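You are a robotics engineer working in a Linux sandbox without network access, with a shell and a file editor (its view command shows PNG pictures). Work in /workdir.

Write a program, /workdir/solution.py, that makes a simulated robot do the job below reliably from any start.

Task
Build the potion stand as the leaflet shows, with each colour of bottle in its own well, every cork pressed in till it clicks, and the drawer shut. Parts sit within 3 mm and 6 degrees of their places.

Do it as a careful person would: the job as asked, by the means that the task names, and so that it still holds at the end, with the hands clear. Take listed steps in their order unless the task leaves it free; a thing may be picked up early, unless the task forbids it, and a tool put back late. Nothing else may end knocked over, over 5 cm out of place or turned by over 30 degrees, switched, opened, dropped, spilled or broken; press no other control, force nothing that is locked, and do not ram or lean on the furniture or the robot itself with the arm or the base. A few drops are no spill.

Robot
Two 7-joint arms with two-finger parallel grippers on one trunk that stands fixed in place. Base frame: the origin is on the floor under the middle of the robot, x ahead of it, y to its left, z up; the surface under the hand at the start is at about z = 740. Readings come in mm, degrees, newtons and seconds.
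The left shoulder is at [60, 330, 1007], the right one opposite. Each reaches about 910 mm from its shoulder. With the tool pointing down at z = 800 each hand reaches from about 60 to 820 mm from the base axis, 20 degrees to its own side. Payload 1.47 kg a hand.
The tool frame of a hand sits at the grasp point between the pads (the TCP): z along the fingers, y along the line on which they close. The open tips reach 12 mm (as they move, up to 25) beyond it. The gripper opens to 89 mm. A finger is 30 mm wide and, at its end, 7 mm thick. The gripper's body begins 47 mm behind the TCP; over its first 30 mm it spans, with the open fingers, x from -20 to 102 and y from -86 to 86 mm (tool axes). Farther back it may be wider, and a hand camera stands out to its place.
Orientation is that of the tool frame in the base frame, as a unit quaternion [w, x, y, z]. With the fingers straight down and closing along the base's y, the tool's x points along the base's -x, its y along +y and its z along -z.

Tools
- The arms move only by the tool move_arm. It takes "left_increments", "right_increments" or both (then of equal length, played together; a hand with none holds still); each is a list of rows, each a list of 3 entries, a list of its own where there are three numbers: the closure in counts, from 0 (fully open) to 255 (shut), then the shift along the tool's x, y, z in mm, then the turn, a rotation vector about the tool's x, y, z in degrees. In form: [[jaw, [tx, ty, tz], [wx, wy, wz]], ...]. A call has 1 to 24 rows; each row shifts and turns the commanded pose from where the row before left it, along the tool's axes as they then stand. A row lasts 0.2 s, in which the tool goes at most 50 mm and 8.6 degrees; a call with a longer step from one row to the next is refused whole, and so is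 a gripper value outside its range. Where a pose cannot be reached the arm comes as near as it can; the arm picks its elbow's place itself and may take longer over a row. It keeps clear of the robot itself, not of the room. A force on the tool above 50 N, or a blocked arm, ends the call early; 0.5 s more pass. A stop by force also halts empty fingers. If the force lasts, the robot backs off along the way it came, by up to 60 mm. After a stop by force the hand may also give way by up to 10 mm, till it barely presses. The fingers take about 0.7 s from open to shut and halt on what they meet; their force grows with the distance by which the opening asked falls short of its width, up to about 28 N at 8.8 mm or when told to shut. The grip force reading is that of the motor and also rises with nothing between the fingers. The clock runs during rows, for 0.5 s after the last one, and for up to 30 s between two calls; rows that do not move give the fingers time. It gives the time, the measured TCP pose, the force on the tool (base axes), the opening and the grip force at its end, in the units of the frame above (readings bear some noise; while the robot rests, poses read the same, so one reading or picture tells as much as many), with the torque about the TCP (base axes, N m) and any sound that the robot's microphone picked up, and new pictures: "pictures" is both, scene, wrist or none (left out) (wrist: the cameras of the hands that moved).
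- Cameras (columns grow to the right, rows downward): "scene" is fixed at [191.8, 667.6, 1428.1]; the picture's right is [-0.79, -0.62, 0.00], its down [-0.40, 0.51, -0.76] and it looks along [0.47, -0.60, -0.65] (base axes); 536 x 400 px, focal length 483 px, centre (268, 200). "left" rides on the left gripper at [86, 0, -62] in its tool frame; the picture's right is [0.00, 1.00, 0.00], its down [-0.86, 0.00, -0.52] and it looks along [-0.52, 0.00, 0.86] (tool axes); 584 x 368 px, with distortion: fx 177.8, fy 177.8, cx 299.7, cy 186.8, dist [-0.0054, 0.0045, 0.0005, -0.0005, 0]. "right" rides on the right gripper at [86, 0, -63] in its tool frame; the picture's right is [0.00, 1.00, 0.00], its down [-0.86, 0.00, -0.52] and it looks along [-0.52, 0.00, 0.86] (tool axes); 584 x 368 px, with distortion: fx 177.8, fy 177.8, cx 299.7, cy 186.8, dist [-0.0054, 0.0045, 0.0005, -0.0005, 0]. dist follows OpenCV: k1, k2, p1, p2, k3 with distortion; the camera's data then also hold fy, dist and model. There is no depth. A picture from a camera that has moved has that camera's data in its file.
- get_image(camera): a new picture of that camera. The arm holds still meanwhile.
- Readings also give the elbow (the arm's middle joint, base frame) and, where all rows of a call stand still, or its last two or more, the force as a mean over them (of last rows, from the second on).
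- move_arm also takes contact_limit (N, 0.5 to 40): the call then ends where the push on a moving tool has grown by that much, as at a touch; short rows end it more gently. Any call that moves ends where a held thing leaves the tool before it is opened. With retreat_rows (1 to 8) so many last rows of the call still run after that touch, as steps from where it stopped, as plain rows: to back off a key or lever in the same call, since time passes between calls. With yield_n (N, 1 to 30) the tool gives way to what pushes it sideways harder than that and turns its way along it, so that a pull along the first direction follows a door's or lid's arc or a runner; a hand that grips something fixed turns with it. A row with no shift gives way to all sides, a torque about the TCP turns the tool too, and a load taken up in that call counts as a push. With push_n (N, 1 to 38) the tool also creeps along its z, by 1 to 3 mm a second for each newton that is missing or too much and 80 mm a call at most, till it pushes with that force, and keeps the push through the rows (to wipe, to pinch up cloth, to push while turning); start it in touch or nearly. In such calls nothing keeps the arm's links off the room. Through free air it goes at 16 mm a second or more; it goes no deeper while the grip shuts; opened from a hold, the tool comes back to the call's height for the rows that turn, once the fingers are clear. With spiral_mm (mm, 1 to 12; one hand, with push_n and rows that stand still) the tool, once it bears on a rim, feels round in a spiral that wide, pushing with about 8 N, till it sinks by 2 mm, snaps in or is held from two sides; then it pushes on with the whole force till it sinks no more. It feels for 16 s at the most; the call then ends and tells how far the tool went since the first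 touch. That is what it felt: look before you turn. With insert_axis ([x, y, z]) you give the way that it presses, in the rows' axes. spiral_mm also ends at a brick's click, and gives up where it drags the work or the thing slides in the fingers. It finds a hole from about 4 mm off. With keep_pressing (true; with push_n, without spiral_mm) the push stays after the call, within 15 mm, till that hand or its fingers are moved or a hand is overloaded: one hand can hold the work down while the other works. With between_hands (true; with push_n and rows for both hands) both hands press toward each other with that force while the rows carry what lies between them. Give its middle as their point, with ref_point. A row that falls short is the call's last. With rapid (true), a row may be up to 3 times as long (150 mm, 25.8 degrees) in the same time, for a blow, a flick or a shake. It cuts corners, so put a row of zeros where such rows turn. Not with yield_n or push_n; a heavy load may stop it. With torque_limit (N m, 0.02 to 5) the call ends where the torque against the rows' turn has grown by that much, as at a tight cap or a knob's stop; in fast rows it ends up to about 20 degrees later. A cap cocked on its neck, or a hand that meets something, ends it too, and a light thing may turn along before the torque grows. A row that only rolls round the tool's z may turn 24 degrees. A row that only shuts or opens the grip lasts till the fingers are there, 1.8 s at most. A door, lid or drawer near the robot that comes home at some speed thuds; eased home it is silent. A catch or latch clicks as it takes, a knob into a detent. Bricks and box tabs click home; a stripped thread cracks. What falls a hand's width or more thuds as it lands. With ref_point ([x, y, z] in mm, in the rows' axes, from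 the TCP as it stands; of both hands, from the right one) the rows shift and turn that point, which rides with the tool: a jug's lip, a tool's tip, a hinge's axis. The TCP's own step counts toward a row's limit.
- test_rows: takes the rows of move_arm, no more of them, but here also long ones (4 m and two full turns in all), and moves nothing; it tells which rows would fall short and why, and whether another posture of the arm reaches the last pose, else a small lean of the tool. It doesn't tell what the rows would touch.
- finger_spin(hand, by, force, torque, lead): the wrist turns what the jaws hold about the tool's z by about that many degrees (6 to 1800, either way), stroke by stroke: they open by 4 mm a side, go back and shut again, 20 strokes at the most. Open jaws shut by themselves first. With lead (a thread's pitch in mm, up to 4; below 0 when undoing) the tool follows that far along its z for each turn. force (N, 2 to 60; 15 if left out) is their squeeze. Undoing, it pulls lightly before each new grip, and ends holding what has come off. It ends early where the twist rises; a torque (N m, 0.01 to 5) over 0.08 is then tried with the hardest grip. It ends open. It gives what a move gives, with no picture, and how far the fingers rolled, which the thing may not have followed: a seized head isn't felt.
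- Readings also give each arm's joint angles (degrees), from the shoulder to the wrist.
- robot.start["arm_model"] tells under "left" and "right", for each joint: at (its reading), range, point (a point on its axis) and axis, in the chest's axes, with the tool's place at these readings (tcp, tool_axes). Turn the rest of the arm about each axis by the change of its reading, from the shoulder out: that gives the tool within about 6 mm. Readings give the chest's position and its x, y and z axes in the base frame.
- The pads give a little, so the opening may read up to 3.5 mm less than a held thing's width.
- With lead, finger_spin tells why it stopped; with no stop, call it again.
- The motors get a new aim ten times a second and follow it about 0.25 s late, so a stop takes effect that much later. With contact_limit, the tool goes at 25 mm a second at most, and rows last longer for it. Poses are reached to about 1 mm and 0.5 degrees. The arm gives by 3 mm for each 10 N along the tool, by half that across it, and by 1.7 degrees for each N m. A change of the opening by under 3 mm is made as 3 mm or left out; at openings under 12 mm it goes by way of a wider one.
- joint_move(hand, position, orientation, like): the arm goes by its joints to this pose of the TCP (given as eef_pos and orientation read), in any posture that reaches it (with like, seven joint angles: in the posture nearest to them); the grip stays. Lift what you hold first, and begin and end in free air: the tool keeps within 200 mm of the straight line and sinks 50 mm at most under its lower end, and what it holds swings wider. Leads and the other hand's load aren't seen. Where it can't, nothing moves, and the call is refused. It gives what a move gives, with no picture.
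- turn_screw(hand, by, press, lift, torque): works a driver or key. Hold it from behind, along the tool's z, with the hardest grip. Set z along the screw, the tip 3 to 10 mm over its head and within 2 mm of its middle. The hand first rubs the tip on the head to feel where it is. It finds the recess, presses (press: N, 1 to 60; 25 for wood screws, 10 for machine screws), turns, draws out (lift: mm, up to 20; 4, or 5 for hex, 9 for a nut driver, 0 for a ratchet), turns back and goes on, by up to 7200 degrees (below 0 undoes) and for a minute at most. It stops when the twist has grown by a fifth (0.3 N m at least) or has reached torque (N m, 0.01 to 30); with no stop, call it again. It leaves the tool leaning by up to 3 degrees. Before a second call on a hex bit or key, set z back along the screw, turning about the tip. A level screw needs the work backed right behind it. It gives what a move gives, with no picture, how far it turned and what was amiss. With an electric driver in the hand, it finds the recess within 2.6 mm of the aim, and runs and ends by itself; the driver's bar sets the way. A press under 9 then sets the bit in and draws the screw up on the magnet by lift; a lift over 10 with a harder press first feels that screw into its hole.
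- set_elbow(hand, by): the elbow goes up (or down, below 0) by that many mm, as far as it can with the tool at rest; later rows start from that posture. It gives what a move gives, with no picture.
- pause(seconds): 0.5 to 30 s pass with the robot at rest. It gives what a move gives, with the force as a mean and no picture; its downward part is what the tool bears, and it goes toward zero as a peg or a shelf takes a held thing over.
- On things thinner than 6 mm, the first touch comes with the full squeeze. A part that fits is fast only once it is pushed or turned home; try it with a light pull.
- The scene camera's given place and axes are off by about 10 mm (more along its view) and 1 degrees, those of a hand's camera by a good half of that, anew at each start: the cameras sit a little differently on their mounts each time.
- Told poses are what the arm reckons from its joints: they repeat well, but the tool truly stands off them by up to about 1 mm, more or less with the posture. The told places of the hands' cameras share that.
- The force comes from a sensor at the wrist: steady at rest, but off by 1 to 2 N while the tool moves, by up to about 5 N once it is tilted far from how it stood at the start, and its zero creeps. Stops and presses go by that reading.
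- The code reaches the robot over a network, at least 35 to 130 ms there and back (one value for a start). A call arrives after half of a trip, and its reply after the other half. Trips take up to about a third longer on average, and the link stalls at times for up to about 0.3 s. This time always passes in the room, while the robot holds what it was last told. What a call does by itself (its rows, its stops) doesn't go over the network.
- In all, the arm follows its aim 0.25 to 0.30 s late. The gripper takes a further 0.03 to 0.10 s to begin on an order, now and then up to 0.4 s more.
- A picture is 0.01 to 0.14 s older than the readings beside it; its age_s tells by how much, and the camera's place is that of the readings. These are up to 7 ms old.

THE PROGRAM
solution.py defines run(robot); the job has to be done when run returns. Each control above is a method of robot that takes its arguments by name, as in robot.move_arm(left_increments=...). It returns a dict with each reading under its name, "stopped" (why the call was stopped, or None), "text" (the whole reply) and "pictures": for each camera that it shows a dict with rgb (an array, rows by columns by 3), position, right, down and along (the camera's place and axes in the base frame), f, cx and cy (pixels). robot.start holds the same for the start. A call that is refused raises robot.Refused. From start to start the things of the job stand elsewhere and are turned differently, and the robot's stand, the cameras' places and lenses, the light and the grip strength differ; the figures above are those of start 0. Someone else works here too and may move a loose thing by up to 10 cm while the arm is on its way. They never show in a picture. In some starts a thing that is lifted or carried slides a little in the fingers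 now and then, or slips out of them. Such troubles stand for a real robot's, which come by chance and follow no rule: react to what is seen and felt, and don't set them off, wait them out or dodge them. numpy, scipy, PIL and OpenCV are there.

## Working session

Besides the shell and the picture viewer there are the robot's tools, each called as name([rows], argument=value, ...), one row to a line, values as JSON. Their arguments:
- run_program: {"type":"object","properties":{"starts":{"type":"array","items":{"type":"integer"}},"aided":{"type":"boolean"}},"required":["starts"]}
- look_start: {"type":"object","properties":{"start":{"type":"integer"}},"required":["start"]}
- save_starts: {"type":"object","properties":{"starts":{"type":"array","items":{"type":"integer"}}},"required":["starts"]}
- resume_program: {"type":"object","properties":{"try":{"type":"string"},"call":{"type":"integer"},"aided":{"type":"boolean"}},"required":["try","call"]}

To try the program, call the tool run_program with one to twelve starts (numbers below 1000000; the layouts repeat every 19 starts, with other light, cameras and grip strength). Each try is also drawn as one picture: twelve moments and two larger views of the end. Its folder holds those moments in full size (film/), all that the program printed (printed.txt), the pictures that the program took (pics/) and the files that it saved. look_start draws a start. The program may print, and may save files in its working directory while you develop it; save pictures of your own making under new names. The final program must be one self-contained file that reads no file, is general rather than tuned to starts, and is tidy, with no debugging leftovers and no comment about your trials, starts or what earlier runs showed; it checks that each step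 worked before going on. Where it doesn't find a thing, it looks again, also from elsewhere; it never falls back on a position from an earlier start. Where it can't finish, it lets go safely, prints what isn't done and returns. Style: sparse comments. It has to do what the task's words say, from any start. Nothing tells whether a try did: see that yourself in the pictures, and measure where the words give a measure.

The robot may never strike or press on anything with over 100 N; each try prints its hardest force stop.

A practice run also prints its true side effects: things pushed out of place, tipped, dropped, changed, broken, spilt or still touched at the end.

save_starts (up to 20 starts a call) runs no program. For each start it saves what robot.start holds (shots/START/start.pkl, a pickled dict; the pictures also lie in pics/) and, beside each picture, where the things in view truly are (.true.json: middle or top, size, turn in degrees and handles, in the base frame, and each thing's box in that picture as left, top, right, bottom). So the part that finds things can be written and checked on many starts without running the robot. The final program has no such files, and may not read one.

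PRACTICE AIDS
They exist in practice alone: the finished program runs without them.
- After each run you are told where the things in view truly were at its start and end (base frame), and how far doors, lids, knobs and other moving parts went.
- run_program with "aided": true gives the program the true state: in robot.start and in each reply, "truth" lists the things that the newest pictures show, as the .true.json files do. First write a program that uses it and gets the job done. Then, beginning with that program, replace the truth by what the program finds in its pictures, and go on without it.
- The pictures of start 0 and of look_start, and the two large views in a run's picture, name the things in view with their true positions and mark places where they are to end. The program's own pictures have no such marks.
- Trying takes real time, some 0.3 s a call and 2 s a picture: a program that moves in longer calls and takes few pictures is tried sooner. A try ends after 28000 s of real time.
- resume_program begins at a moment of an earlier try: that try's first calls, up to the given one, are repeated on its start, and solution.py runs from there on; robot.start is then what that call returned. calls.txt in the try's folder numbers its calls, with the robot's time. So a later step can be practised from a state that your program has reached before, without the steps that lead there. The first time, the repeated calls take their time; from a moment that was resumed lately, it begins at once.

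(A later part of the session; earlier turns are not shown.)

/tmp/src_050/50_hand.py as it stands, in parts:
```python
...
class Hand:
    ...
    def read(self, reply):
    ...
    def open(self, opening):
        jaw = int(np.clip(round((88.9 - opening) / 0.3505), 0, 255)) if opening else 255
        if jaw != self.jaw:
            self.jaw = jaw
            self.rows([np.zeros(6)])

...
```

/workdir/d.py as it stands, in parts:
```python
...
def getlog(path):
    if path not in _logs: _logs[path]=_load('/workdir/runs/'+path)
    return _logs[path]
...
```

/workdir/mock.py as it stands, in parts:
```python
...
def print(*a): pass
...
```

run_program(starts=[119,128,131,132,133,134,135,136])

```text
start 119: the program ran to its end; ended at 1428 s after 775 calls; force stops 0; side effects: none; picture: runs/053_start119/film.png
truly, at the start (base frame, mm): potion stand base middle [529.0, 72.0, 757.0], turned -91.0 degrees; stepped side middle [561.0, 207.0, 830.0], turned -1.0 degrees; stepped side middle [556.0, -63.0, 830.0], turned -1.0 degrees; three-well shelf middle [378.0, -185.0, 760.0], turned -91.0 degrees; two-well shelf middle [453.0, -186.0, 760.0], turned -91.0 degrees; potions sign middle [603.0, -184.0, 766.0], turned -91.0 degrees; herb drawer middle [520.0, -143.0, 762.0], turned -95.0 degrees; potion bottle middle [453.0, 195.0, 769.0], turned -25.0 degrees; potion bottle middle [414.0, 283.0, 769.0], turned -132.0 degrees; potion bottle middle [542.0, 335.0, 769.0], turned 174.0 degrees; potion bottle middle [567.0, 390.0, 769.0], turned -99.0 degrees; potion bottle middle [376.0, 428.0, 769.0], turned -162.0 degrees; cork middle [338.0, 257.0, 753.0], turned 35.0 degrees; cork middle [497.0, 249.0, 753.0], turned -14.0 degrees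; cork middle [638.0, 391.0, 754.0], turned -85.0 degrees; cork middle [578.0, 442.0, 750.0], turned 69.0 degrees
truly, at the end (base frame, mm): potion stand base middle [489.0, 73.0, 757.0], turned -90.0 degrees; stepped side middle [488.0, 134.0, 836.0], turned 0.0 degrees; stepped side middle [489.0, 11.0, 836.0], turned 0.0 degrees; three-well shelf middle [461.0, 72.0, 799.0], turned -89.0 degrees; two-well shelf middle [503.0, 73.0, 839.0], turned -89.0 degrees; potions sign middle [631.0, 39.0, 747.0], turned -93.0 degrees; herb drawer middle [520.0, -143.0, 762.0], turned -95.0 degrees; potion bottle middle [453.0, 195.0, 769.0], turned -25.0 degrees; potion bottle middle [414.0, 283.0, 769.0], turned -132.0 degrees; potion bottle middle [542.0, 335.0, 769.0], turned 174.0 degrees; potion bottle middle [376.0, 428.0, 769.0], turned -162.0 degrees; cork middle [338.0, 257.0, 753.0], turned 44.0 degrees; cork middle [497.0, 250.0, 754.0], turned -14.0 degrees; cork middle [578.0, 442.0, 750.0], turned 69.0 degrees; cork middle [329.0, 110.0, 753.0], turned -79.0 degrees; folded orange t-shirt middle [545.0, -522.0, 771.0], turned -89.0 degrees
[284 400s] drop [ 36.78 -31.72   8.  ] -27.78
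[287 404s] the sign slipped out of the right hand
[775 1428s] Not in place: sign, drawer, yellow bottle, pink bottle, green bottle, red bottle, blue bottle, cork of the yellow bottle, cork of the pink bottle, cork of the green bottle, cork of the red bottle, cork of the blue bottle
[775 1428s] real time 1913.2 cpu 358.7

start 128: the program ran to its end; ended at 1610 s after 980 calls; force stops 0; side effects: none; picture: runs/053_start128/film.png
truly, at the start (base frame, mm): potion stand base middle [601.0, 87.0, 757.0], turned -88.0 degrees; stepped side middle [627.0, 223.0, 830.0], turned 2.0 degrees; stepped side middle [635.0, -47.0, 830.0], turned 2.0 degrees; three-well shelf middle [464.0, -177.0, 760.0], turned -88.0 degrees; two-well shelf middle [539.0, -175.0, 760.0], turned -88.0 degrees; potions sign middle [689.0, -165.0, 766.0], turned -88.0 degrees; herb drawer middle [774.0, -177.0, 762.0], turned -14.0 degrees; potion bottle middle [527.0, 211.0, 769.0], turned -136.0 degrees; potion bottle middle [367.0, 356.0, 751.0], turned -85.0 degrees; potion bottle middle [665.0, 389.0, 769.0], turned -106.0 degrees; potion bottle middle [604.0, 340.0, 769.0], turned 59.0 degrees; potion bottle middle [691.0, 283.0, 769.0], turned 78.0 degrees; cork middle [464.0, 414.0, 753.0], turned -12.0 degrees; cork middle [672.0, 345.0, 753.0], turned -151.0 degrees; cork middle [556.0, 421.0, 753.0], turned 10.0 degrees; cork middle [640.0, 247.0, 753.0], turned 8.0 degrees
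truly, at the end (base frame, mm): potion stand base middle [601.0, 87.0, 757.0], turned -88.0 degrees; stepped side middle [599.0, 153.0, 836.0], turned 2.0 degrees; stepped side middle [603.0, 29.0, 836.0], turned 2.0 degrees; three-well shelf middle [573.0, 88.0, 799.0], turned -88.0 degrees; two-well shelf middle [615.0, 92.0, 839.0], turned -88.0 degrees; potions sign middle [644.0, 94.0, 832.0], turned -83.0 degrees; herb drawer middle [774.0, -177.0, 762.0], turned -14.0 degrees; potion bottle middle [527.0, 211.0, 769.0], turned -136.0 degrees; potion bottle middle [665.0, 389.0, 769.0], turned -106.0 degrees; potion bottle middle [604.0, 340.0, 769.0], turned 59.0 degrees; potion bottle middle [691.0, 283.0, 769.0], turned 78.0 degrees; cork middle [466.0, 414.0, 754.0], turned 12.0 degrees; cork middle [672.0, 344.0, 754.0], turned -75.0 degrees; cork middle [556.0, 422.0, 754.0], turned 64.0 degrees; cork middle [641.0, 248.0, 754.0], turned 56.0 degrees; cork middle [518.0, -56.0, 754.0], turned 179.0 degrees
[323 467s] drop [41.62 19.63  8.  ] 18.86
[326 471s] the sign slipped out of the right hand
[544 865s] the fingers missed the sign
[713 1185s] the fingers missed the sign
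[843 1361s] the sign isn't to be found
[976 1574s] the sign isn't to be found
[980 1610s] Not in place: sign, drawer, yellow bottle, pink bottle, green bottle, red bottle, blue bottle, cork of the yellow bottle, cork of the pink bottle, cork of the green bottle, cork of the red bottle, cork of the blue bottle
[980 1610s] real time 2329.32 cpu 701.43

start 131: the program ran to its end; ended at 1336 s after 786 calls; force stops 0; side effects: none; picture: runs/053_start131/film.png
truly, at the start (base frame, mm): potion stand base middle [588.0, 52.0, 757.0], turned -90.0 degrees; stepped side middle [619.0, 187.0, 830.0], turned 0.0 degrees; stepped side middle [617.0, -83.0, 830.0], turned 0.0 degrees; three-well shelf middle [441.0, -207.0, 760.0], turned -90.0 degrees; two-well shelf middle [516.0, -207.0, 760.0], turned -90.0 degrees; potions sign middle [666.0, -204.0, 766.0], turned -90.0 degrees; herb drawer middle [591.0, -203.0, 762.0], turned -90.0 degrees; potion bottle middle [533.0, 205.0, 769.0], turned 103.0 degrees; potion bottle middle [555.0, 384.0, 769.0], turned 32.0 degrees; potion bottle middle [708.0, 300.0, 769.0], turned 32.0 degrees; potion bottle middle [360.0, 396.0, 751.0], turned 99.0 degrees; potion bottle middle [350.0, 263.0, 751.0], turned 90.0 degrees; cork middle [498.0, 163.0, 753.0], turned 100.0 degrees; cork middle [668.0, 280.0, 753.0], turned 78.0 degrees; cork middle [654.0, 340.0, 753.0], turned -135.0 degrees; cork middle [404.0, 168.0, 753.0], turned -148.0 degrees
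truly, at the end (base frame, mm): potion stand base middle [587.0, 52.0, 757.0], turned -90.0 degrees; stepped side middle [408.0, 20.0, 763.0], turned -145.0 degrees; stepped side middle [480.0, -81.0, 766.0], turned -146.0 degrees; three-well shelf middle [479.0, -3.0, 763.0], turned -55.0 degrees; two-well shelf middle [424.0, -46.0, 751.0], turned -55.0 degrees; potions sign middle [361.0, -95.0, 745.0], turned -54.0 degrees; herb drawer middle [591.0, -203.0, 762.0], turned -90.0 degrees; potion bottle middle [533.0, 205.0, 769.0], turned 103.0 degrees; potion bottle middle [555.0, 384.0, 769.0], turned 32.0 degrees; potion bottle middle [708.0, 300.0, 769.0], turned 32.0 degrees; potion bottle middle [360.0, 396.0, 751.0], turned 99.0 degrees; potion bottle middle [350.0, 263.0, 751.0], turned 90.0 degrees; cork middle [500.0, 163.0, 754.0], turned 10.0 degrees; cork middle [667.0, 280.0, 754.0], turned 168.0 degrees; cork middle [653.0, 340.0, 754.0], turned 135.0 degrees; cork middle [404.0, 167.0, 754.0], turned -58.0 degrees
[271 410s] drop [ 32.9  -15.24   8.  ] 22.68
[274 414s] the sign slipped out of the right hand
[499 813s] the sign isn't to be found
[641 1060s] the sign isn't to be found
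[783 1301s] the sign isn't to be found
[786 1336s] Not in place: sign, drawer, yellow bottle, pink bottle, green bottle, red bottle, blue bottle, cork of the yellow bottle, cork of the pink bottle, cork of the green bottle, cork of the red bottle, cork of the blue bottle
[786 1336s] real time 2188.59 cpu 615.42

start 132: the program ran to its end; ended at 1214 s after 726 calls; force stops 0; side effects: none; picture: runs/053_start132/film.png
truly, at the start (base frame, mm): potion stand base middle [509.0, -87.0, 757.0], turned -88.0 degrees; stepped side middle [534.0, 49.0, 830.0], turned 2.0 degrees; stepped side middle [545.0, -220.0, 830.0], turned 2.0 degrees; three-well shelf middle [375.0, -352.0, 760.0], turned -88.0 degrees; two-well shelf middle [450.0, -349.0, 760.0], turned -88.0 degrees; potions sign middle [599.0, -338.0, 766.0], turned -88.0 degrees; herb drawer middle [529.0, -402.0, 762.0], turned -87.0 degrees; potion bottle middle [519.0, 233.0, 769.0], turned 72.0 degrees; potion bottle middle [337.0, 115.0, 769.0], turned 161.0 degrees; potion bottle middle [323.0, 244.0, 769.0], turned -64.0 degrees; potion bottle middle [410.0, 67.0, 769.0], turned -168.0 degrees; potion bottle middle [458.0, 188.0, 769.0], turned -126.0 degrees; cork middle [382.0, 162.0, 753.0], turned 84.0 degrees; cork middle [547.0, 110.0, 753.0], turned 110.0 degrees; cork middle [315.0, 174.0, 753.0], turned 1.0 degrees; cork middle [509.0, 195.0, 753.0], turned 46.0 degrees
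truly, at the end (base frame, mm): potion stand base middle [471.0, -89.0, 757.0], turned -89.0 degrees; stepped side middle [469.0, -27.0, 836.0], turned 1.0 degrees; stepped side middle [472.0, -151.0, 836.0], turned 1.0 degrees; three-well shelf middle [442.0, -89.0, 799.0], turned -89.0 degrees; two-well shelf middle [484.0, -88.0, 839.0], turned -89.0 degrees; potions sign middle [602.0, -80.0, 747.0], turned -87.0 degrees; herb drawer middle [529.0, -402.0, 762.0], turned -87.0 degrees; potion bottle middle [519.0, 233.0, 769.0], turned 72.0 degrees; potion bottle middle [337.0, 115.0, 769.0], turned 161.0 degrees; potion bottle middle [323.0, 244.0, 769.0], turned -64.0 degrees; potion bottle middle [410.0, 67.0, 769.0], turned -168.0 degrees; cork middle [548.0, 111.0, 754.0], turned 20.0 degrees; cork middle [509.0, 194.0, 754.0], turned -44.0 degrees; cork middle [323.0, -23.0, 754.0], turned -103.0 degrees; folded orange t-shirt middle [495.0, -672.0, 771.0], turned -89.0 degrees; folded orange t-shirt middle [505.0, -668.0, 750.0], turned -91.0 degrees
[287 396s] drop [20.38  2.76  8.  ] -14.77
[290 399s] the sign slipped out of the right hand
[380 560s] the fingers missed the sign
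[425 643s] the fingers missed the sign
[457 706s] the fingers missed the sign
[499 786s] the fingers missed the sign
[549 878s] the fingers missed the sign
[598 971s] the fingers missed the sign
[644 1060s] the fingers missed the sign
[722 1207s] the fingers missed the sign
[726 1214s] Not in place: sign, drawer, yellow bottle, pink bottle, green bottle, red bottle, blue bottle, cork of the yellow bottle, cork of the pink bottle, cork of the green bottle, cork of the red bottle, cork of the blue bottle
[726 1214s] real time 1486.93 cpu 257.95

start 133: the program ran to its end; ended at 1012 s after 627 calls; force stops 0; side effects: none; picture: runs/053_start133/film.png
truly, at the start (base frame, mm): potion stand base middle [675.0, 23.0, 757.0], turned -87.0 degrees; stepped side middle [698.0, 159.0, 830.0], turned 3.0 degrees; stepped side middle [711.0, -110.0, 830.0], turned 3.0 degrees; three-well shelf middle [542.0, -244.0, 760.0], turned -87.0 degrees; two-well shelf middle [617.0, -240.0, 760.0], turned -87.0 degrees; potions sign middle [767.0, -228.0, 766.0], turned -87.0 degrees; herb drawer middle [520.0, -57.0, 762.0], turned 59.0 degrees; potion bottle middle [580.0, 221.0, 769.0], turned 6.0 degrees; potion bottle middle [767.0, 275.0, 769.0], turned -134.0 degrees; potion bottle middle [639.0, 240.0, 769.0], turned -83.0 degrees; potion bottle middle [428.0, 313.0, 751.0], turned 98.0 degrees; potion bottle middle [500.0, 190.0, 769.0], turned 74.0 degrees; cork middle [738.0, 208.0, 753.0], turned 105.0 degrees; cork middle [611.0, 397.0, 747.0], turned 108.0 degrees; cork middle [700.0, 394.0, 748.0], turned 38.0 degrees; cork middle [467.0, 356.0, 753.0], turned -101.0 degrees
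truly, at the end (base frame, mm): potion stand base middle [675.0, 23.0, 757.0], turned -87.0 degrees; stepped side middle [671.0, 85.0, 836.0], turned 3.0 degrees; stepped side middle [678.0, -39.0, 836.0], turned 3.0 degrees; three-well shelf middle [647.0, 22.0, 799.0], turned -87.0 degrees; two-well shelf middle [689.0, 24.0, 839.0], turned -87.0 degrees; potions sign middle [746.0, 1.0, 756.0], turned -87.0 degrees; herb drawer middle [520.0, -57.0, 762.0], turned 59.0 degrees; potion bottle middle [580.0, 221.0, 769.0], turned 6.0 degrees; potion bottle middle [767.0, 275.0, 769.0], turned -134.0 degrees; potion bottle middle [639.0, 240.0, 769.0], turned -83.0 degrees; potion bottle middle [428.0, 313.0, 751.0], turned 98.0 degrees; potion bottle middle [500.0, 190.0, 769.0], turned 74.0 degrees; cork middle [739.0, 208.0, 753.0], turned 21.0 degrees; cork middle [611.0, 397.0, 747.0], turned 108.0 degrees; cork middle [700.0, 394.0, 748.0], turned 37.0 degrees; cork middle [468.0, 356.0, 754.0], turned -14.0 degrees
[269 375s] drop [ 27.57 -22.53   8.  ] -21.34
[272 379s] the sign slipped out of the right hand
[423 640s] the sign isn't to be found
[523 807s] the sign isn't to be found
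[623 975s] the sign isn't to be found
[627 1012s] Not in place: sign, drawer, yellow bottle, pink bottle, green bottle, red bottle, blue bottle, cork of the yellow bottle, cork of the pink bottle, cork of the green bottle, cork of the red bottle, cork of the blue bottle
[627 1012s] real time 1801.53 cpu 528.42

start 134: the program ran to its end; ended at 1463 s after 821 calls; force stops 0; side effects: none; picture: runs/053_start134/film.png
truly, at the start (base frame, mm): potion stand base middle [578.0, -104.0, 757.0], turned -88.0 degrees; stepped side middle [603.0, 32.0, 830.0], turned 2.0 degrees; stepped side middle [612.0, -238.0, 830.0], turned 2.0 degrees; three-well shelf middle [442.0, -369.0, 760.0], turned -88.0 degrees; two-well shelf middle [517.0, -366.0, 760.0], turned -88.0 degrees; potions sign middle [667.0, -356.0, 766.0], turned -88.0 degrees; herb drawer middle [592.0, -358.0, 762.0], turned -88.0 degrees; potion bottle middle [643.0, 208.0, 769.0], turned 179.0 degrees; potion bottle middle [538.0, 78.0, 769.0], turned -100.0 degrees; potion bottle middle [375.0, 215.0, 769.0], turned 54.0 degrees; potion bottle middle [550.0, 239.0, 769.0], turned 75.0 degrees; potion bottle middle [389.0, 54.0, 769.0], turned -112.0 degrees; cork middle [448.0, 163.0, 753.0], turned 129.0 degrees; cork middle [479.0, 3.0, 753.0], turned -4.0 degrees; cork middle [354.0, 263.0, 747.0], turned -66.0 degrees; cork middle [501.0, 136.0, 753.0], turned 77.0 degrees
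truly, at the end (base frame, mm): potion stand base middle [540.0, -105.0, 757.0], turned -89.0 degrees; stepped side middle [539.0, -43.0, 836.0], turned 1.0 degrees; stepped side middle [541.0, -167.0, 836.0], turned 1.0 degrees; three-well shelf middle [512.0, -106.0, 799.0], turned -89.0 degrees; two-well shelf middle [554.0, -105.0, 839.0], turned -89.0 degrees; potions sign middle [638.0, -149.0, 747.0], turned -89.0 degrees; herb drawer middle [592.0, -358.0, 762.0], turned -88.0 degrees; potion bottle middle [642.0, 208.0, 769.0], turned 179.0 degrees; potion bottle middle [538.0, 78.0, 769.0], turned -100.0 degrees; potion bottle middle [550.0, 239.0, 769.0], turned 75.0 degrees; potion bottle middle [389.0, 54.0, 769.0], turned -112.0 degrees; cork middle [449.0, 164.0, 753.0], turned 39.0 degrees; cork middle [479.0, 5.0, 754.0], turned 86.0 degrees; cork middle [500.0, 136.0, 754.0], turned 167.0 degrees; cork middle [439.0, -75.0, 754.0], turned 95.0 degrees
[262 368s] drop [37.45 18.42  8.  ] 26.92
[265 372s] the sign slipped out of the right hand
[821 1462s] Not in place: sign, drawer, yellow bottle, pink bottle, green bottle, red bottle, blue bottle, cork of the yellow bottle, cork of the pink bottle, cork of the green bottle, cork of the red bottle, cork of the blue bottle
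[821 1462s] real time 1864.98 cpu 338.55

start 135: the program ran to its end; ended at 582 s after 390 calls; force stops 0; side effects: none; picture: runs/053_start135/film.png
truly, at the start (base frame, mm): potion stand base middle [480.0, -121.0, 757.0], turned -89.0 degrees; stepped side middle [506.0, 15.0, 830.0], turned 1.0 degrees; stepped side middle [513.0, -255.0, 830.0], turned 1.0 degrees; three-well shelf middle [341.0, -384.0, 760.0], turned -89.0 degrees; two-well shelf middle [416.0, -382.0, 760.0], turned -89.0 degrees; potions sign middle [566.0, -374.0, 766.0], turned -89.0 degrees; herb drawer middle [491.0, -375.0, 762.0], turned -89.0 degrees; potion bottle middle [397.0, 12.0, 769.0], turned 151.0 degrees; potion bottle middle [283.0, 161.0, 769.0], turned -64.0 degrees; potion bottle middle [247.0, 22.0, 751.0], turned -91.0 degrees; potion bottle middle [312.0, 267.0, 763.0], turned 169.0 degrees; potion bottle middle [284.0, 220.0, 769.0], turned -146.0 degrees; cork middle [413.0, 223.0, 753.0], turned -11.0 degrees; cork middle [501.0, 169.0, 753.0], turned 61.0 degrees; cork middle [366.0, 117.0, 753.0], turned -151.0 degrees; cork middle [589.0, 141.0, 753.0], turned 46.0 degrees
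truly, at the end (base frame, mm): potion stand base middle [439.0, -121.0, 757.0], turned -91.0 degrees; stepped side middle [440.0, -59.0, 836.0], turned -1.0 degrees; stepped side middle [438.0, -183.0, 836.0], turned 0.0 degrees; three-well shelf middle [411.0, -120.0, 799.0], turned -91.0 degrees; two-well shelf middle [453.0, -121.0, 839.0], turned -91.0 degrees; potions sign middle [482.0, -121.0, 917.0], turned -91.0 degrees; herb drawer middle [490.0, -375.0, 762.0], turned -89.0 degrees; potion bottle middle [396.0, 12.0, 769.0], turned 151.0 degrees; potion bottle middle [283.0, 161.0, 769.0], turned -64.0 degrees; potion bottle middle [247.0, 22.0, 751.0], turned -91.0 degrees; potion bottle middle [312.0, 267.0, 763.0], turned 169.0 degrees; potion bottle middle [284.0, 220.0, 769.0], turned -146.0 degrees; cork middle [412.0, 221.0, 754.0], turned -101.0 degrees; cork middle [502.0, 168.0, 754.0], turned -29.0 degrees; cork middle [367.0, 116.0, 754.0], turned -62.0 degrees; cork middle [589.0, 140.0, 754.0], turned -43.0 degrees
[267 377s] drop [28.12  0.45  8.  ] -13.1
[270 381s] the sign slipped out of the right hand
[390 582s] Not in place: drawer, yellow bottle, pink bottle, green bottle, red bottle, blue bottle, cork of the yellow bottle, cork of the pink bottle, cork of the green bottle, cork of the red bottle, cork of the blue bottle
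[390 582s] real time 749.25 cpu 108.5

start 136: the program ran to its end; ended at 1443 s after 820 calls; force stops 0; side effects: none; picture: runs/053_start136/film.png
truly, at the start (base frame, mm): potion stand base middle [508.0, 25.0, 757.0], turned -94.0 degrees; stepped side middle [548.0, 157.0, 830.0], turned -4.0 degrees; stepped side middle [527.0, -112.0, 830.0], turned -4.0 degrees; three-well shelf middle [343.0, -223.0, 760.0], turned -94.0 degrees; two-well shelf middle [417.0, -229.0, 760.0], turned -94.0 degrees; potions sign middle [567.0, -235.0, 766.0], turned -94.0 degrees; herb drawer middle [493.0, -230.0, 762.0], turned -94.0 degrees; potion bottle middle [469.0, 424.0, 751.0], turned -7.0 degrees; potion bottle middle [454.0, 281.0, 769.0], turned 134.0 degrees; potion bottle middle [597.0, 217.0, 769.0], turned -163.0 degrees; potion bottle middle [388.0, 377.0, 769.0], turned 135.0 degrees; potion bottle middle [477.0, 216.0, 769.0], turned -43.0 degrees; cork middle [424.0, 191.0, 753.0], turned -2.0 degrees; cork middle [338.0, 297.0, 753.0], turned 16.0 degrees; cork middle [378.0, 317.0, 753.0], turned 90.0 degrees; cork middle [595.0, 355.0, 753.0], turned -42.0 degrees
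truly, at the end (base frame, mm): potion stand base middle [467.0, 28.0, 757.0], turned -94.0 degrees; stepped side middle [471.0, 90.0, 836.0], turned -4.0 degrees; stepped side middle [463.0, -34.0, 836.0], turned -3.0 degrees; three-well shelf middle [439.0, 30.0, 799.0], turned -93.0 degrees; two-well shelf middle [481.0, 27.0, 839.0], turned -94.0 degrees; potions sign middle [605.0, 9.0, 747.0], turned -94.0 degrees; herb drawer middle [492.0, -230.0, 762.0], turned -94.0 degrees; potion bottle middle [469.0, 424.0, 751.0], turned -7.0 degrees; potion bottle middle [454.0, 281.0, 769.0], turned 134.0 degrees; potion bottle middle [597.0, 217.0, 769.0], turned -163.0 degrees; potion bottle middle [388.0, 378.0, 769.0], turned 135.0 degrees; potion bottle middle [477.0, 216.0, 769.0], turned -43.0 degrees; cork middle [424.0, 191.0, 754.0], turned -2.0 degrees; cork middle [338.0, 297.0, 754.0], turned 17.0 degrees; cork middle [378.0, 317.0, 754.0], turned 90.0 degrees; cork middle [595.0, 355.0, 754.0], turned -41.0 degrees
[274 382s] drop [25.85 -8.69  8.  ] -16.49
[277 386s] the sign slipped out of the right hand
[820 1443s] Not in place: sign, drawer, yellow bottle, pink bottle, green bottle, red bottle, blue bottle, cork of the yellow bottle, cork of the pink bottle, cork of the green bottle, cork of the red bottle, cork of the blue bottle
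[820 1443s] real time 1871.68 cpu 285.73
```

```bash
cd /workdir; for s in 119 134 136 132; do echo == $s; sed -n '/DROP/,$p' runs/053_start$s/trace.txt | grep -E "DROP|found|levelled|draw|post|pulled|drag|down|slid|closed|pick|TROUBLE|confirm" | head -24 | cut -c1-170; done
```

```text
== 119
[284 400s] DROP [ 36.8 -31.7   8. ] -27.78
[287 404s] TROUBLE the sign slipped out of the right hand False
[318 452s] levelled [ 0.   0.   0.1  0.1 -2.5  0. ] 0.82 0.82 -2.34
[318 452s] found sign [611.8  38.9 746.5] [ 1. -0.  0.] 0.82
[318 452s] draw l tilt0 az132 cam-0.0 room8.0 +20 [-44.4   1.   -0. ]
[327 483s] post 14.7 [ 0.6  0.2 -0.3]
[328 488s] pulled [-43.2   0.6   0.6] [2.5 0.4 1.8] None []
[331 491s] drawn [-41.7  -0.9  14. ] 1.44
[353 518s] levelled [ 0.   0.   0.8 -0.2  3.   0. ] 0.84 0.85 -2.43
[353 518s] found sign [611.7  38.4 747. ] [ 1.  -0.   0.1] 0.84
[353 518s] drag sign l tilt25 az-80 cam-0.4 room2.7 +2 [627.3  37.9 749.3] [-22.5  39.    0. ] 20.51
[359 542s] confirm 0.86 142 [ 0.  -0.7  0.  -0.2  0.3 -0.1]
[361 548s] down [-0.2  0.6 -0.6] [-1.9  1.1  3.7]
[362 553s] slid [-22.2  39.2  -3.3] [-1.  -0.8  1.7] None
[385 583s] levelled [ 0.   0.  -0.1  0.3 -1.9  0. ] 0.85 0.84 -1.95
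[385 583s] found sign [610.7  39.2 747.1] [ 1. -0.  0.] 0.84
[385 583s] drag sign l tilt25 az-80 cam0.4 room2.5 +2 [626.4  38.5 748.6] [-22.5  39.    0. ] 21.23
[394 615s] confirm 0.87 64 [-0.8 -0.4  0.1 -0.2 -0.   0. ]
[396 620s] down [-0.3  1.5  0.3] [-1.   0.2  2.2]
[397 626s] slid [-21.9  39.9  -2.7] [-1.  -0.9  2.1] None
[416 648s] levelled [ 0.   0.   0.7 -0.4  0.7  0. ] 0.83 0.82 -2.31
[416 648s] found sign [610.9  39.1 747.7] [ 1. -0.  0.] 0.83
[416 648s] drag sign r tilt25 az80 cam-0.4 room2.2 +2 [626.5  38.3 749.4] [-22.5  39.    0. ] 21.14
[427 687s] confirm 0.9 140 [ 0.7  0.4 -0.  -0.6  0.1 -0.2]
== 134
[262 368s] DROP [37.5 18.4  8. ] 26.92
[265 372s] TROUBLE the sign slipped out of the right hand False
[309 458s] levelled [ 0.   0.  -1.4  1.2 -0.   0. ] 0.76 0.73 0.48
[309 458s] found sign [638.7 -92.4 746.9] [ 1.  0. -0.] 0.73
[309 458s] draw r tilt0 az-14 cam-0.0 room8.0 +20 [-43.8  -1.8  -0. ]
[316 485s] post 15.1 [ 0.2  0.1 -1. ]
[317 490s] pulled [-41.6  -2.9   2.2] [3.9 0.1 1.8] None []
[320 493s] drawn [-39.5  -1.2  14. ] -0.94
[350 537s] levelled [ 0.   0.   1.3 -0.4 -1.9 -0. ] 0.67 0.65 18.3
[350 537s] found sign [639.1 -92.1 747.2] [ 1.  0. -0.] 0.65
[350 537s] drag sign r tilt0 az0 cam0.0 room3.1 +2 [654.7 -91.3 748.6] [-10.   0.   0.] 28.9
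[356 560s] confirm 0.78 137 [-0.7 -1.3  0.1  0.  -0.  -0.2]
[358 565s] down [-0.   0.1 -0.3] [-1.6 -0.4  2. ]
[359 566s] slid [-8.1 -0.2 -0.2] [ 1.8 -0.4  1.7] None
[391 612s] levelled [ 0.   0.   1.   0.4  0.9 -0. ] 0.67 0.65 18.59
[391 612s] found sign [638.8 -92.1 747.1] [ 1.  0. -0.] 0.65
[391 612s] drag sign r tilt0 az0 cam0.0 room3.0 +2 [654.4 -91.3 748.6] [-10.   0.   0.] 29.01
[399 639s] confirm 0.91 101 [-0.2 -0.2  0.1 -0.  -0.  -0.1]
[401 644s] down [ 0.1  0.2 -0.3] [-1.8 -0.5  2.2]
[402 646s] slid [-8.1  0.1 -0.4] [ 1.8 -0.4  1.9] None
[437 698s] levelled [ 0.   0.   0.8 -0.2 -1.5 -0. ] 0.68 0.67 18.55
[437 698s] found sign [638.8 -92.  747.2] [ 1.  0. -0.] 0.67
[437 698s] drag sign r tilt0 az0 cam0.0 room3.2 +2 [654.5 -91.2 748.7] [-10.   0.   0.] 29.01
[445 723s] confirm 0.79 135 [-0.3 -0.1 -0.2 -0.2  0.  -0. ]
== 136
[274 382s] DROP [25.8 -8.7  8. ] -16.49
[277 386s] TROUBLE the sign slipped out of the right hand False
[299 415s] levelled [ 0.   0.  -0.8 -1.2 -1.2 -0. ] 0.76 0.75 6.87
[299 415s] found sign [579.8   9.7 747.6] [ 1.  -0.1 -0. ] 0.75
[299 415s] draw l tilt0 az-125 cam-0.0 room8.0 +20 [-43.4   3.2  -0. ]
[312 446s] post 15.2 [-0.4 -0.1  0.5]
[313 451s] pulled [-42.3   2.7   0.1] [1.  0.  0.7] None []
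[316 454s] drawn [-41.7  -0.8  14.1] 0.73
[344 494s] levelled [ 0.   0.   1.2  0.7  1.1 -0. ] 0.85 0.83 6.49
[344 494s] found sign [580.1   9.  747.9] [ 1.  -0.1  0. ] 0.83
[344 494s] drag sign l tilt0 az0 cam0.0 room3.3 +2 [595.7   8.  749.4] [-22.6  22.6   0. ] 31.09
[352 523s] confirm 0.89 108 [-0.3 -1.5  0.2  0.  -0.   0.1]
[354 528s] down [ 0.4  1.5 -0.3] [-1.8  1.   4. ]
[355 532s] slid [-23.1  23.4  -2.2] [-1.6 -1.4  2.8] None
[385 578s] levelled [ 0.   0.   1.4 -0.8 -0.7 -0. ] 0.83 0.81 5.77
[385 578s] found sign [580.9   9.5 748. ] [ 1.  -0.1  0. ] 0.81
[385 578s] drag sign l tilt0 az0 cam0.0 room3.3 +2 [596.5   8.5 749.5] [-22.6  22.6   0. ] 30.71
[393 606s] confirm 0.9 96 [-0.6  0.3  0.   0.1 -0.   0. ]
[395 611s] down [-0.3  0.  -0.5] [-1.5  1.   3.7]
[396 615s] slid [-23.3  22.4  -2.2] [-1.9 -1.   2.3] None
[426 660s] levelled [ 0.   0.   1.  -0.7 -1.1 -0. ] 0.82 0.81 5.32
[426 660s] found sign [581.3   9.9 747.9] [ 1.  -0.1  0. ] 0.81
[426 660s] drag sign r tilt0 az0 cam0.0 room3.2 +2 [597.    8.9 749.4] [-22.6  22.6   0. ] 30.27
[433 684s] confirm 0.86 114 [-0.9 -0.1  0.5  0.  -0.1 -0. ]
== 132
[287 396s] DROP [20.4  2.8  8. ] -14.77
[290 399s] TROUBLE the sign slipped out of the right hand False
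[326 455s] levelled [ 0.   0.  -1.   0.7  0.4 -0. ] 0.66 0.64 6.39
[326 455s] found sign [582.7 -79.8 746.6] [1. 0. 0.] 0.64
[326 455s] draw r tilt0 az-60 cam0.0 room8.0 +20 [-44.2  -2.6  -0. ]
[336 484s] post 14.8 [-0.1  0.1  0.2]
[337 490s] pulled [-42.7  -2.9   0.7] [ 2.6 -0.1  2.5] None []
[340 492s] drawn [-41.2   0.4  14.2] -1.52
[370 533s] levelled [ 0.   0.   1.3  0.2  0.6 -0. ] 0.82 0.79 6.8
[370 533s] found sign [582.2 -79.4 747.4] [ 1. -0. -0.] 0.79
[370 533s] pick sign r tilt0 az120 cam0.0 room1.0 +5
[375 553s] confirm 0.89 99 [-1.  -0.4  0.1 -0.  -0.  -0. ]
[378 558s] closed 0.0 26 [ 0.9 -0.7 -1.4 -0.  -0.   0.1] [-1.4  0.2  2.9]
[380 560s] TROUBLE the fingers missed the sign False
[412 606s] levelled [ 0.   0.   2.1  0.2  1.3 -0. ] 0.78 0.74 6.72
[412 606s] found sign [582.1 -78.9 747.4] [ 1. -0. -0.] 0.74
[412 606s] pick sign r tilt0 az161 cam-0.0 room1.3 +5
[420 637s] confirm 0.89 112 [-1.   0.8  0.  -0.3  0.  -0.1]
[423 641s] closed 0.0 26 [-0.6 -0.3 -2.1  0.2 -0.3  0.2] [0.1 0.8 3.3]
[425 643s] TROUBLE the fingers missed the sign False
[443 664s] levelled [ 0.   0.   1.6  0.5 -0.1  0. ] 0.81 0.79 7.81
[443 664s] found sign [581.1 -78.1 747.1] [ 1. -0.  0.] 0.79
[443 664s] pick sign l tilt0 az5 cam-0.0 room1.1 +5
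[452 699s] confirm 0.85 99 [ 0.5 -0.6  0.1  0.  -0.1 -0.1]
```

```bash
cd /workdir; for s in 128 131 133 135; do echo == $s; sed -n '/DROP/,$p' runs/053_start$s/trace.txt | grep -E "DROP|found|hunt|levelled|draw|post|pulled|drag|down|slid|closed|pick|TROUBLE|confirm|hand over|insert" | head -22 | cut -c1-170; done
```

```text
== 128
[323 467s] DROP [41.6 19.6  8. ] 18.86
[326 471s] TROUBLE the sign slipped out of the right hand False
[355 515s] hunt [654.7 108.1 795.4] [ 0.2 -0.1 -1. ] 0.45 305.93 -0.65
[355 515s] hunt [660.2 108.1 761.4] [-0.2  0.2  1. ] 0.49 234.7 9.29
[355 515s] hunt [650.9 108.7 820.3] [-0.1 -1.   0.3] 0.57 223.32 27.18
[398 601s] hunt [649.9 118.9 830.7] [-0.1 -0.9  0.4] 0.47 320.25 5.24
[398 601s] hunt [659.5  89.2 753.2] [-0.  -0.2  1. ] 0.39 327.21 -21.23
[398 601s] hunt [650.1 114.  824.3] [-0.1 -0.9  0.4] 0.48 385.41 12.31
[398 601s] hunt [656.3  90.3 780.1] [-0.   0.1  1. ] 0.42 259.05 -inf
[531 817s] hunt [725.8   7.1 750.5] [1.  0.  0.2] 0.62 17.21 2.88
[531 817s] hunt [880.6 370.  775.5] [ 0.7  0.  -0.7] 0.41 353.59 -15.38
[531 817s] hunt [602.5 447.3 743.2] [-0.   0.2  1. ] 0.6 628.59 94.19
[531 817s] found sign [602.5 447.3 743.2] [-0.   0.2  1. ] 0.6
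[531 817s] pick sign l tilt17 az-44 cam0.2 room8.0 +16
[539 858s] confirm 0.54 97 [-0.1 -0.4 -0.  -0.4 -0.   1.1]
[542 862s] closed 0.0 3 [-0.   0.2 -0.1  0.1 -0.   0. ] [-0.5  0.4  0. ]
[544 865s] TROUBLE the fingers missed the sign False
[570 899s] hunt [682.4 450.3 744.1] [-0.   0.2  1. ] 0.49 400.53 14.89
[570 899s] hunt [769.5 452.9 744.4] [-0.   0.2  1. ] 0.57 371.87 44.07
[570 899s] hunt [769.1 452.9 744.8] [-0.   0.2  1. ] 0.6 274.83 42.42
[570 899s] hunt [407.  588.1 789.5] [ 0.6 -0.6  0.6] 0.79 129.47 44.4
[586 950s] hunt [733.5 449.  744.2] [ 0.  -0.3  1. ] 0.43 408.96 -9.92
== 131
[271 410s] DROP [ 32.9 -15.2   8. ] 22.68
[274 414s] TROUBLE the sign slipped out of the right hand False
[297 448s] hunt [591.6 175.3 824.4] [ 0.9  0.1 -0.3] 0.44 252.51 -2.74
[297 448s] hunt [420.1 -26.5 839.9] [-0.5 -0.7 -0.4] 0.59 387.56 55.52
[297 448s] hunt [ 579.6 -181.4  810.5] [ 0.2  0.3 -0.9] 0.52 75.57 4.94
[297 448s] hunt [355.3   9.9 788.4] [-0.5 -0.7 -0.4] 0.53 216.09 17.46
[357 568s] hunt [710.4  -7.1 750.8] [1.  0.  0.2] 0.0 0.0 -0.0
[357 568s] hunt [409.1 -57.1 754.8] [ 0.8  0.6 -0.2] 0.42 682.98 -20.95
[357 568s] hunt [597.8 184.8 795.1] [-0.   0.3 -1. ] 0.37 645.65 -51.92
[499 813s] hunt [709.4  22.3 752. ] [ 1.  -0.   0.1] 0.88 22.9 9.84
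[499 813s] hunt [ 588.  -308.4  746.6] [-0.  -0.3  0.9] 0.52 530.65 37.11
[499 813s] hunt [ 880.4 -224.5  766.6] [ 0.8 -0.  -0.6] 0.44 519.79 -5.39
[499 813s] hunt [491.6   4.9 751.5] [-0.5 -0.4  0.8] 0.38 616.91 -40.67
[499 813s] hunt [710.4  -7.1 750.8] [1.  0.  0.2] 0.0 0.0 -0.0
[499 813s] hunt [409.1 -57.1 754.8] [ 0.8  0.6 -0.2] 0.42 682.98 -20.95
[499 813s] hunt [597.8 184.8 795.1] [-0.   0.3 -1. ] 0.37 645.65 -51.92
[499 813s] TROUBLE the sign isn't to be found False
[641 1060s] hunt [ 554.3 -308.2  746.1] [-0.  -0.3  0.9] 0.5 570.77 30.77
[641 1060s] hunt [ 885.6 -234.1  761.4] [ 0.8 -0.  -0.6] 0.43 535.85 -11.88
[641 1060s] hunt [856.7 376.7 794.6] [ 0.4  0.8 -0.4] 0.55 398.71 39.78
[641 1060s] hunt [755.4 410.  747.9] [0.  0.2 1. ] 0.43 681.6 -11.64
[641 1060s] hunt [ 554.3 -308.2  746.1] [-0.  -0.3  0.9] 0.5 570.77 30.77
== 133
[269 375s] DROP [ 27.6 -22.5   8. ] -21.34
[272 379s] TROUBLE the sign slipped out of the right hand False
[299 417s] hunt [762.1   1.6 748.5] [-0.9 -0.1  0.5] 0.7 236.36 58.86
[299 417s] hunt [763.4 -31.5 749.3] [-0.8  0.   0.6] 0.47 187.87 3.62
[318 466s] hunt [762.5   1.2 747.5] [-0.8 -0.1  0.5] 0.59 255.45 36.37
[318 466s] hunt [763.4 -31.5 749.3] [-0.8  0.   0.6] 0.47 187.87 3.62
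[423 640s] hunt [763.1   0.4 749. ] [-0.9 -0.   0.4] 0.68 202.61 46.06
[423 640s] hunt [ 485.3 -228.7  742.1] [-0.1 -0.   1. ] 0.45 695.65 3.46
[423 640s] hunt [ 504.7 -503.4  814.4] [ 0.3  0.6 -0.8] 0.55 50.94 5.08
[423 640s] hunt [ 486.4 -241.9  744.2] [-0.1 -0.   1. ] 0.52 675.55 45.62
[423 640s] hunt [762.5   1.2 747.5] [-0.8 -0.1  0.5] 0.59 255.45 36.37
[423 640s] hunt [763.4 -31.5 749.3] [-0.8  0.   0.6] 0.47 187.87 3.62
[423 640s] TROUBLE the sign isn't to be found False
[523 807s] hunt [ 643.3 -340.   744.8] [ 0.  -0.3  1. ] 0.52 626.76 44.34
[523 807s] hunt [ 403.5 -443.8  744. ] [0.2 0.  1. ] 0.63 227.42 39.83
[523 807s] hunt [ 842.6 -329.1  737.9] [ 0.  -0.1  1. ] 0.38 464.79 -32.1
[523 807s] hunt [ 486.3 -244.5  744.1] [-0.1 -0.   1. ] 0.52 673.71 49.11
[523 807s] hunt [ 643.3 -340.   744.8] [ 0.  -0.3  1. ] 0.52 626.76 44.34
[523 807s] hunt [ 403.5 -443.8  744. ] [0.2 0.  1. ] 0.63 227.42 39.83
[523 807s] hunt [ 842.6 -329.1  737.9] [ 0.  -0.1  1. ] 0.38 464.79 -32.1
[523 807s] hunt [ 486.3 -244.5  744.1] [-0.1 -0.   1. ] 0.52 673.71 49.11
[523 807s] TROUBLE the sign isn't to be found False
== 135
[267 377s] DROP [28.1  0.4  8. ] -13.1
[270 381s] TROUBLE the sign slipped out of the right hand False
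[292 410s] hunt [ 561.6 -118.8  748.6] [-0.9 -0.   0.5] 0.78 508.83 169.53
[292 410s] found sign [ 561.6 -118.8  748.6] [-0.9 -0.   0.5] 0.78
[292 410s] draw r tilt0 az-3 cam0.0 room8.0 +20 [-43.2  -0.7  -0. ]
[299 433s] post 15.2 [ 0.  -0.1 -0.2]
[300 439s] pulled [-44.2  -0.1  -0.3] [1.8 0.  1.8] None []
[303 441s] drawn [-44.    1.3  14.3] -1.71
[320 461s] hunt [ 563.5 -118.5  748.1] [-1. -0.  0.] 0.78 611.51 204.21
[320 461s] levelled [ 0.   0.   0.  -0.2  1.1  0. ] 0.78 0.78 27.2
[320 461s] found sign [ 563.5 -118.5  748.3] [-1. -0.  0.] 0.78
[320 461s] pick sign r tilt0 az-129 cam-0.0 room1.2 +9
[326 487s] confirm 0.89 131 [-1.3 -0.6 -0.1  0.3  0.  -0.1]
[329 491s] closed 37.6 38.1 [ 0.1 -0.  -0.9 -0.4  0.2 -0.2] [ 0.9 -0.7  2.7]
[330 493s] hand over r tilt22 az89 cam0.1 room8.0 +9 l tilt69 az-103 cam0.1 room8.0 +12 True
[347 516s] closed 2.8 3 [-0.1 -0.2  0.1 -0.   0.   0.1] [ 0.4 -0.1  0.3]
[349 519s] insert l tilt24 az-90 cam0.4 room8.0 +9
```

View /workdir/runs/053_start131/film.png

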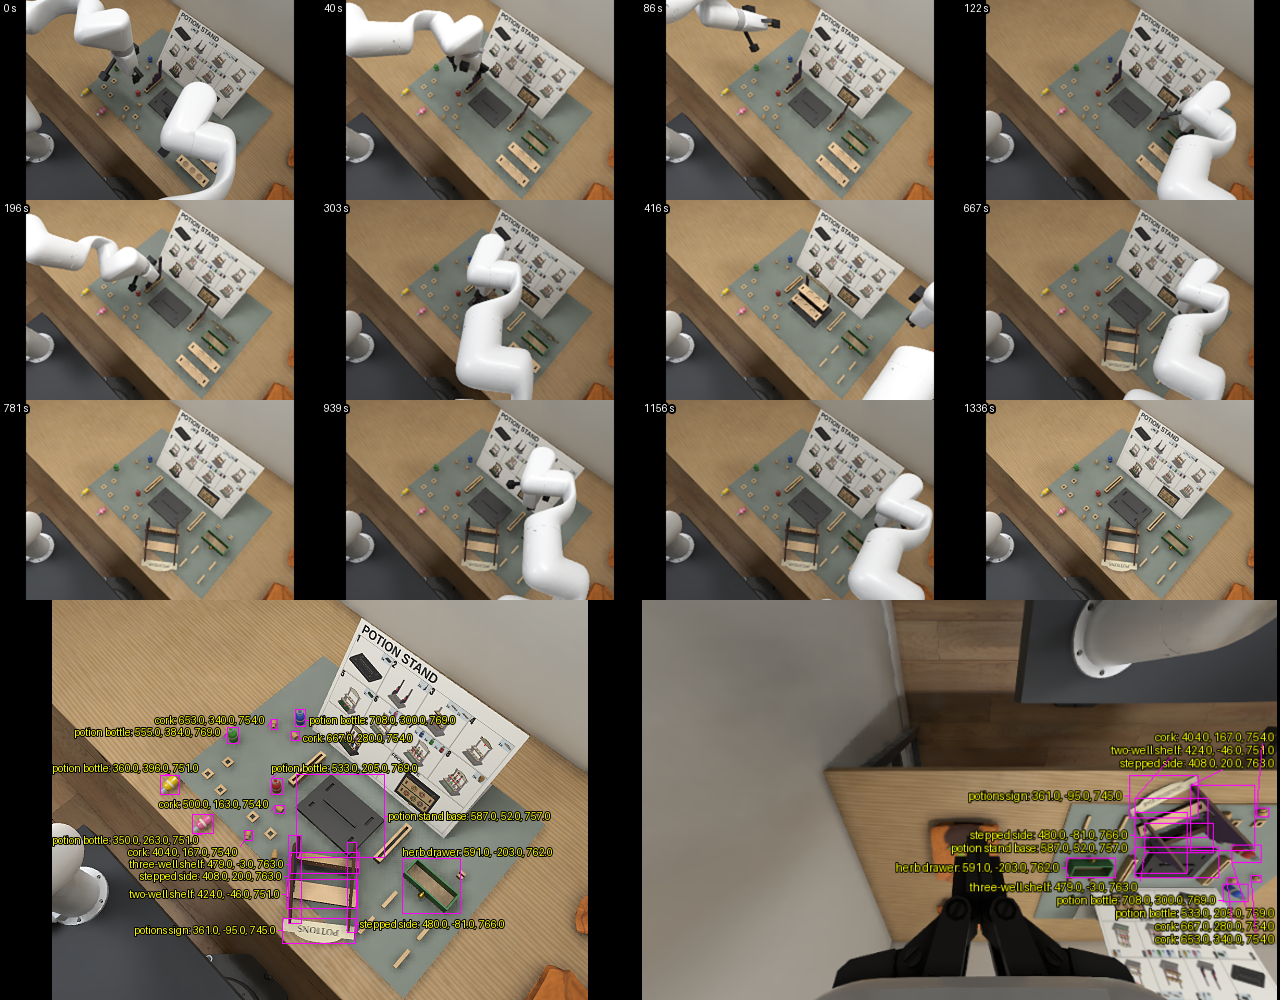

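```bash
cd /workdir; sed -n '268,300p' runs/053_start131/calls.txt | cut -c1-230; ls runs/053_start131/pics | awk -F_ '$1>=255 && $1<=300' | grep png | tr '\n' ' '; sed -n '/DROP/,$p' runs/053_start131/trace.txt | head -8 | cut -c1-160; ls runs/053_start131/film
```

```text
268 405.8 s joint_move
269 407.6 s joint_move
270 408.8 s pause
271 409.8 s move_arm
272 411.6 s move_arm
273 412.7 s move_arm
274 414.4 s pause
275 416.4 s joint_move
276 418.8 s joint_move
277 421.2 s joint_move
278 422.3 s pause
279 423.9 s joint_move
280 425.6 s joint_move
281 426.8 s pause
282 426.9 s get_image
283 429.0 s move_arm
284 431.6 s joint_move
285 433.4 s joint_move
286 435.2 s joint_move
287 437.0 s joint_move
288 438.8 s joint_move
289 440.3 s move_arm
290 440.4 s get_image
291 441.7 s move_arm
292 444.2 s joint_move
293 445.6 s move_arm
294 445.7 s get_image
295 447.3 s joint_move
296 448.4 s pause
297 448.6 s get_image
298 481.7 s joint_move
299 483.6 s joint_move
300 485.4 s joint_move
257_right.png 276_left.png 277_right.png 280_left.png 281_right.png 286_left.png 287_right.png 290_left.png 291_right.png 296_right.png [271 410s] DROP [ 32.9 -15.2   8. ] 22.68
[274 414s] TROUBLE the sign slipped out of the right hand False
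[297 448s] hunt [591.6 175.3 824.4] [ 0.9  0.1 -0.3] 0.44 252.51 -2.74
[297 448s] hunt [420.1 -26.5 839.9] [-0.5 -0.7 -0.4] 0.59 387.56 55.52
[297 448s] hunt [ 579.6 -181.4  810.5] [ 0.2  0.3 -0.9] 0.52 75.57 4.94
[297 448s] hunt [355.3   9.9 788.4] [-0.5 -0.7 -0.4] 0.53 216.09 17.46
[357 568s] hunt [710.4  -7.1 750.8] [1.  0.  0.2] 0.0 0.0 -0.0
[357 568s] hunt [409.1 -57.1 754.8] [ 0.8  0.6 -0.2] 0.42 682.98 -20.95
00_0s.png
01_40s.png
02_86s.png
03_122s.png
04_196s.png
05_303s.png
06_416s.png
07_667s.png
08_781s.png
09_939s.png
10_1156s.png
11_1336s.png
```

```bash
cd /workdir; cat > t123.py <<'EOF'
exec(open('d.py').read())
L=getlog(sys.argv[1])
for n in range(int(sys.argv[2]),int(sys.argv[3])):
    nm,k,r=L[n]
    if isinstance(r,str): print(n,nm,'REFUSED',r[:100]); continue
    side=k.get('hand',k.get('camera')) or ('left' if 'left_increments' in k else 'right')
    if nm=='get_image': print(n,nm,side); continue
    print(n,nm,side,round(r['clock']),np.round(r[side+'_eef_pos']),r[side+'_opening'],r[side+'_wrist_force'],r['stopped'],[l for l in r['text'].splitlines() if l.startswith('heard')])
EOF
OMP_NUM_THREADS=1 python t123.py 053_start131 266 298
```

```text
 266 pause right 403 [ 666. -202.  813.] 2.8 [0.3, -0.2, -0.1] None []
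 267 move_arm right 404 [ 665. -203.  863.] 2.8 [0.0, -0.1, -0.5] None []
 268 joint_move right 406 [ 702. -260.  931.] 2.8 [0.3, 0.0, -0.3] None []
 269 joint_move right 408 [629.  54. 972.] 2.8 [0.6, 0.5, -1.3] None []
 270 pause right 409 [630.  53. 972.] 2.8 [0.1, 0.0, -0.4] None []
 271 move_arm right 410 [630.  52. 972.] 2.8 [0.1, 0.1, 0.0] None []
 272 move_arm right 412 [630.  52. 972.] 26.9 [0.1, 0.1, -0.1] None []
 273 move_arm right 413 [631.  51. 973.] 0.0 [0.0, -0.1, -0.1] None []
 274 pause right 414 [631.  51. 973.] 0.0 [0.0, 0.0, 0.0] None []
 275 joint_move right 416 [ 658. -281. 1094.] 0.0 [0.0, -0.5, -0.2] None []
 276 joint_move right 419 [ 471. -515. 1140.] 0.0 [0.2, 0.1, -0.2] None []
 277 joint_move right 421 [ 231. -561. 1087.] 0.0 [0.2, -0.1, -0.1] None []
 278 pause right 422 [ 231. -561. 1087.] 0.0 [0.2, 0.1, -0.3] None []
 279 joint_move left 424 [ 506.  476. 1049.] 30.1 [0.1, 0.2, 0.1] None []
 280 joint_move left 426 [654. 159. 895.] 30.1 [-0.5, 0.1, 0.2] None []
 281 pause right 427 [ 231. -561. 1087.] 0.0 [0.1, 0.1, -0.1] None []
 282 get_image left
 283 move_arm left 429 [ 655.  159. 1006.] 30.1 [-0.5, 0.1, 0.3] None []
 284 joint_move left 432 [ 644.  114. 1005.] 30.1 [-0.5, 0.2, 0.0] None []
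 285 joint_move left 433 [ 630.   69. 1005.] 30.1 [-0.5, 0.2, 0.2] None []
 286 joint_move left 435 [ 613.   25. 1005.] 30.1 [-0.3, 0.5, 0.0] None []
 287 joint_move left 437 [ 592.  -17. 1006.] 30.1 [-0.5, 0.1, 0.1] None []
 288 joint_move left 439 [ 568.  -60. 1006.] 30.1 [-0.3, 0.4, 0.0] None []
 289 move_arm left 440 [568. -60. 897.] 30.1 [-0.5, 0.2, 0.5] None []
 290 get_image left
 291 move_arm left 442 [567. -59. 947.] 30.1 [-0.6, 0.1, -0.5] None []
 292 joint_move left 444 [ 652.   51. 1011.] 30.1 [-0.5, 0.2, -0.1] None []
 293 move_arm left 446 [652.  50. 960.] 30.1 [-0.4, 0.2, 0.1] None []
 294 get_image left
 295 joint_move left 447 [567.  50. 964.] 31.8 [0.3, 0.4, 4.2] None []
 296 pause right 448 [ 231. -561. 1087.] 0.0 [0.2, 0.0, -0.1] None []
 297 get_image left
```

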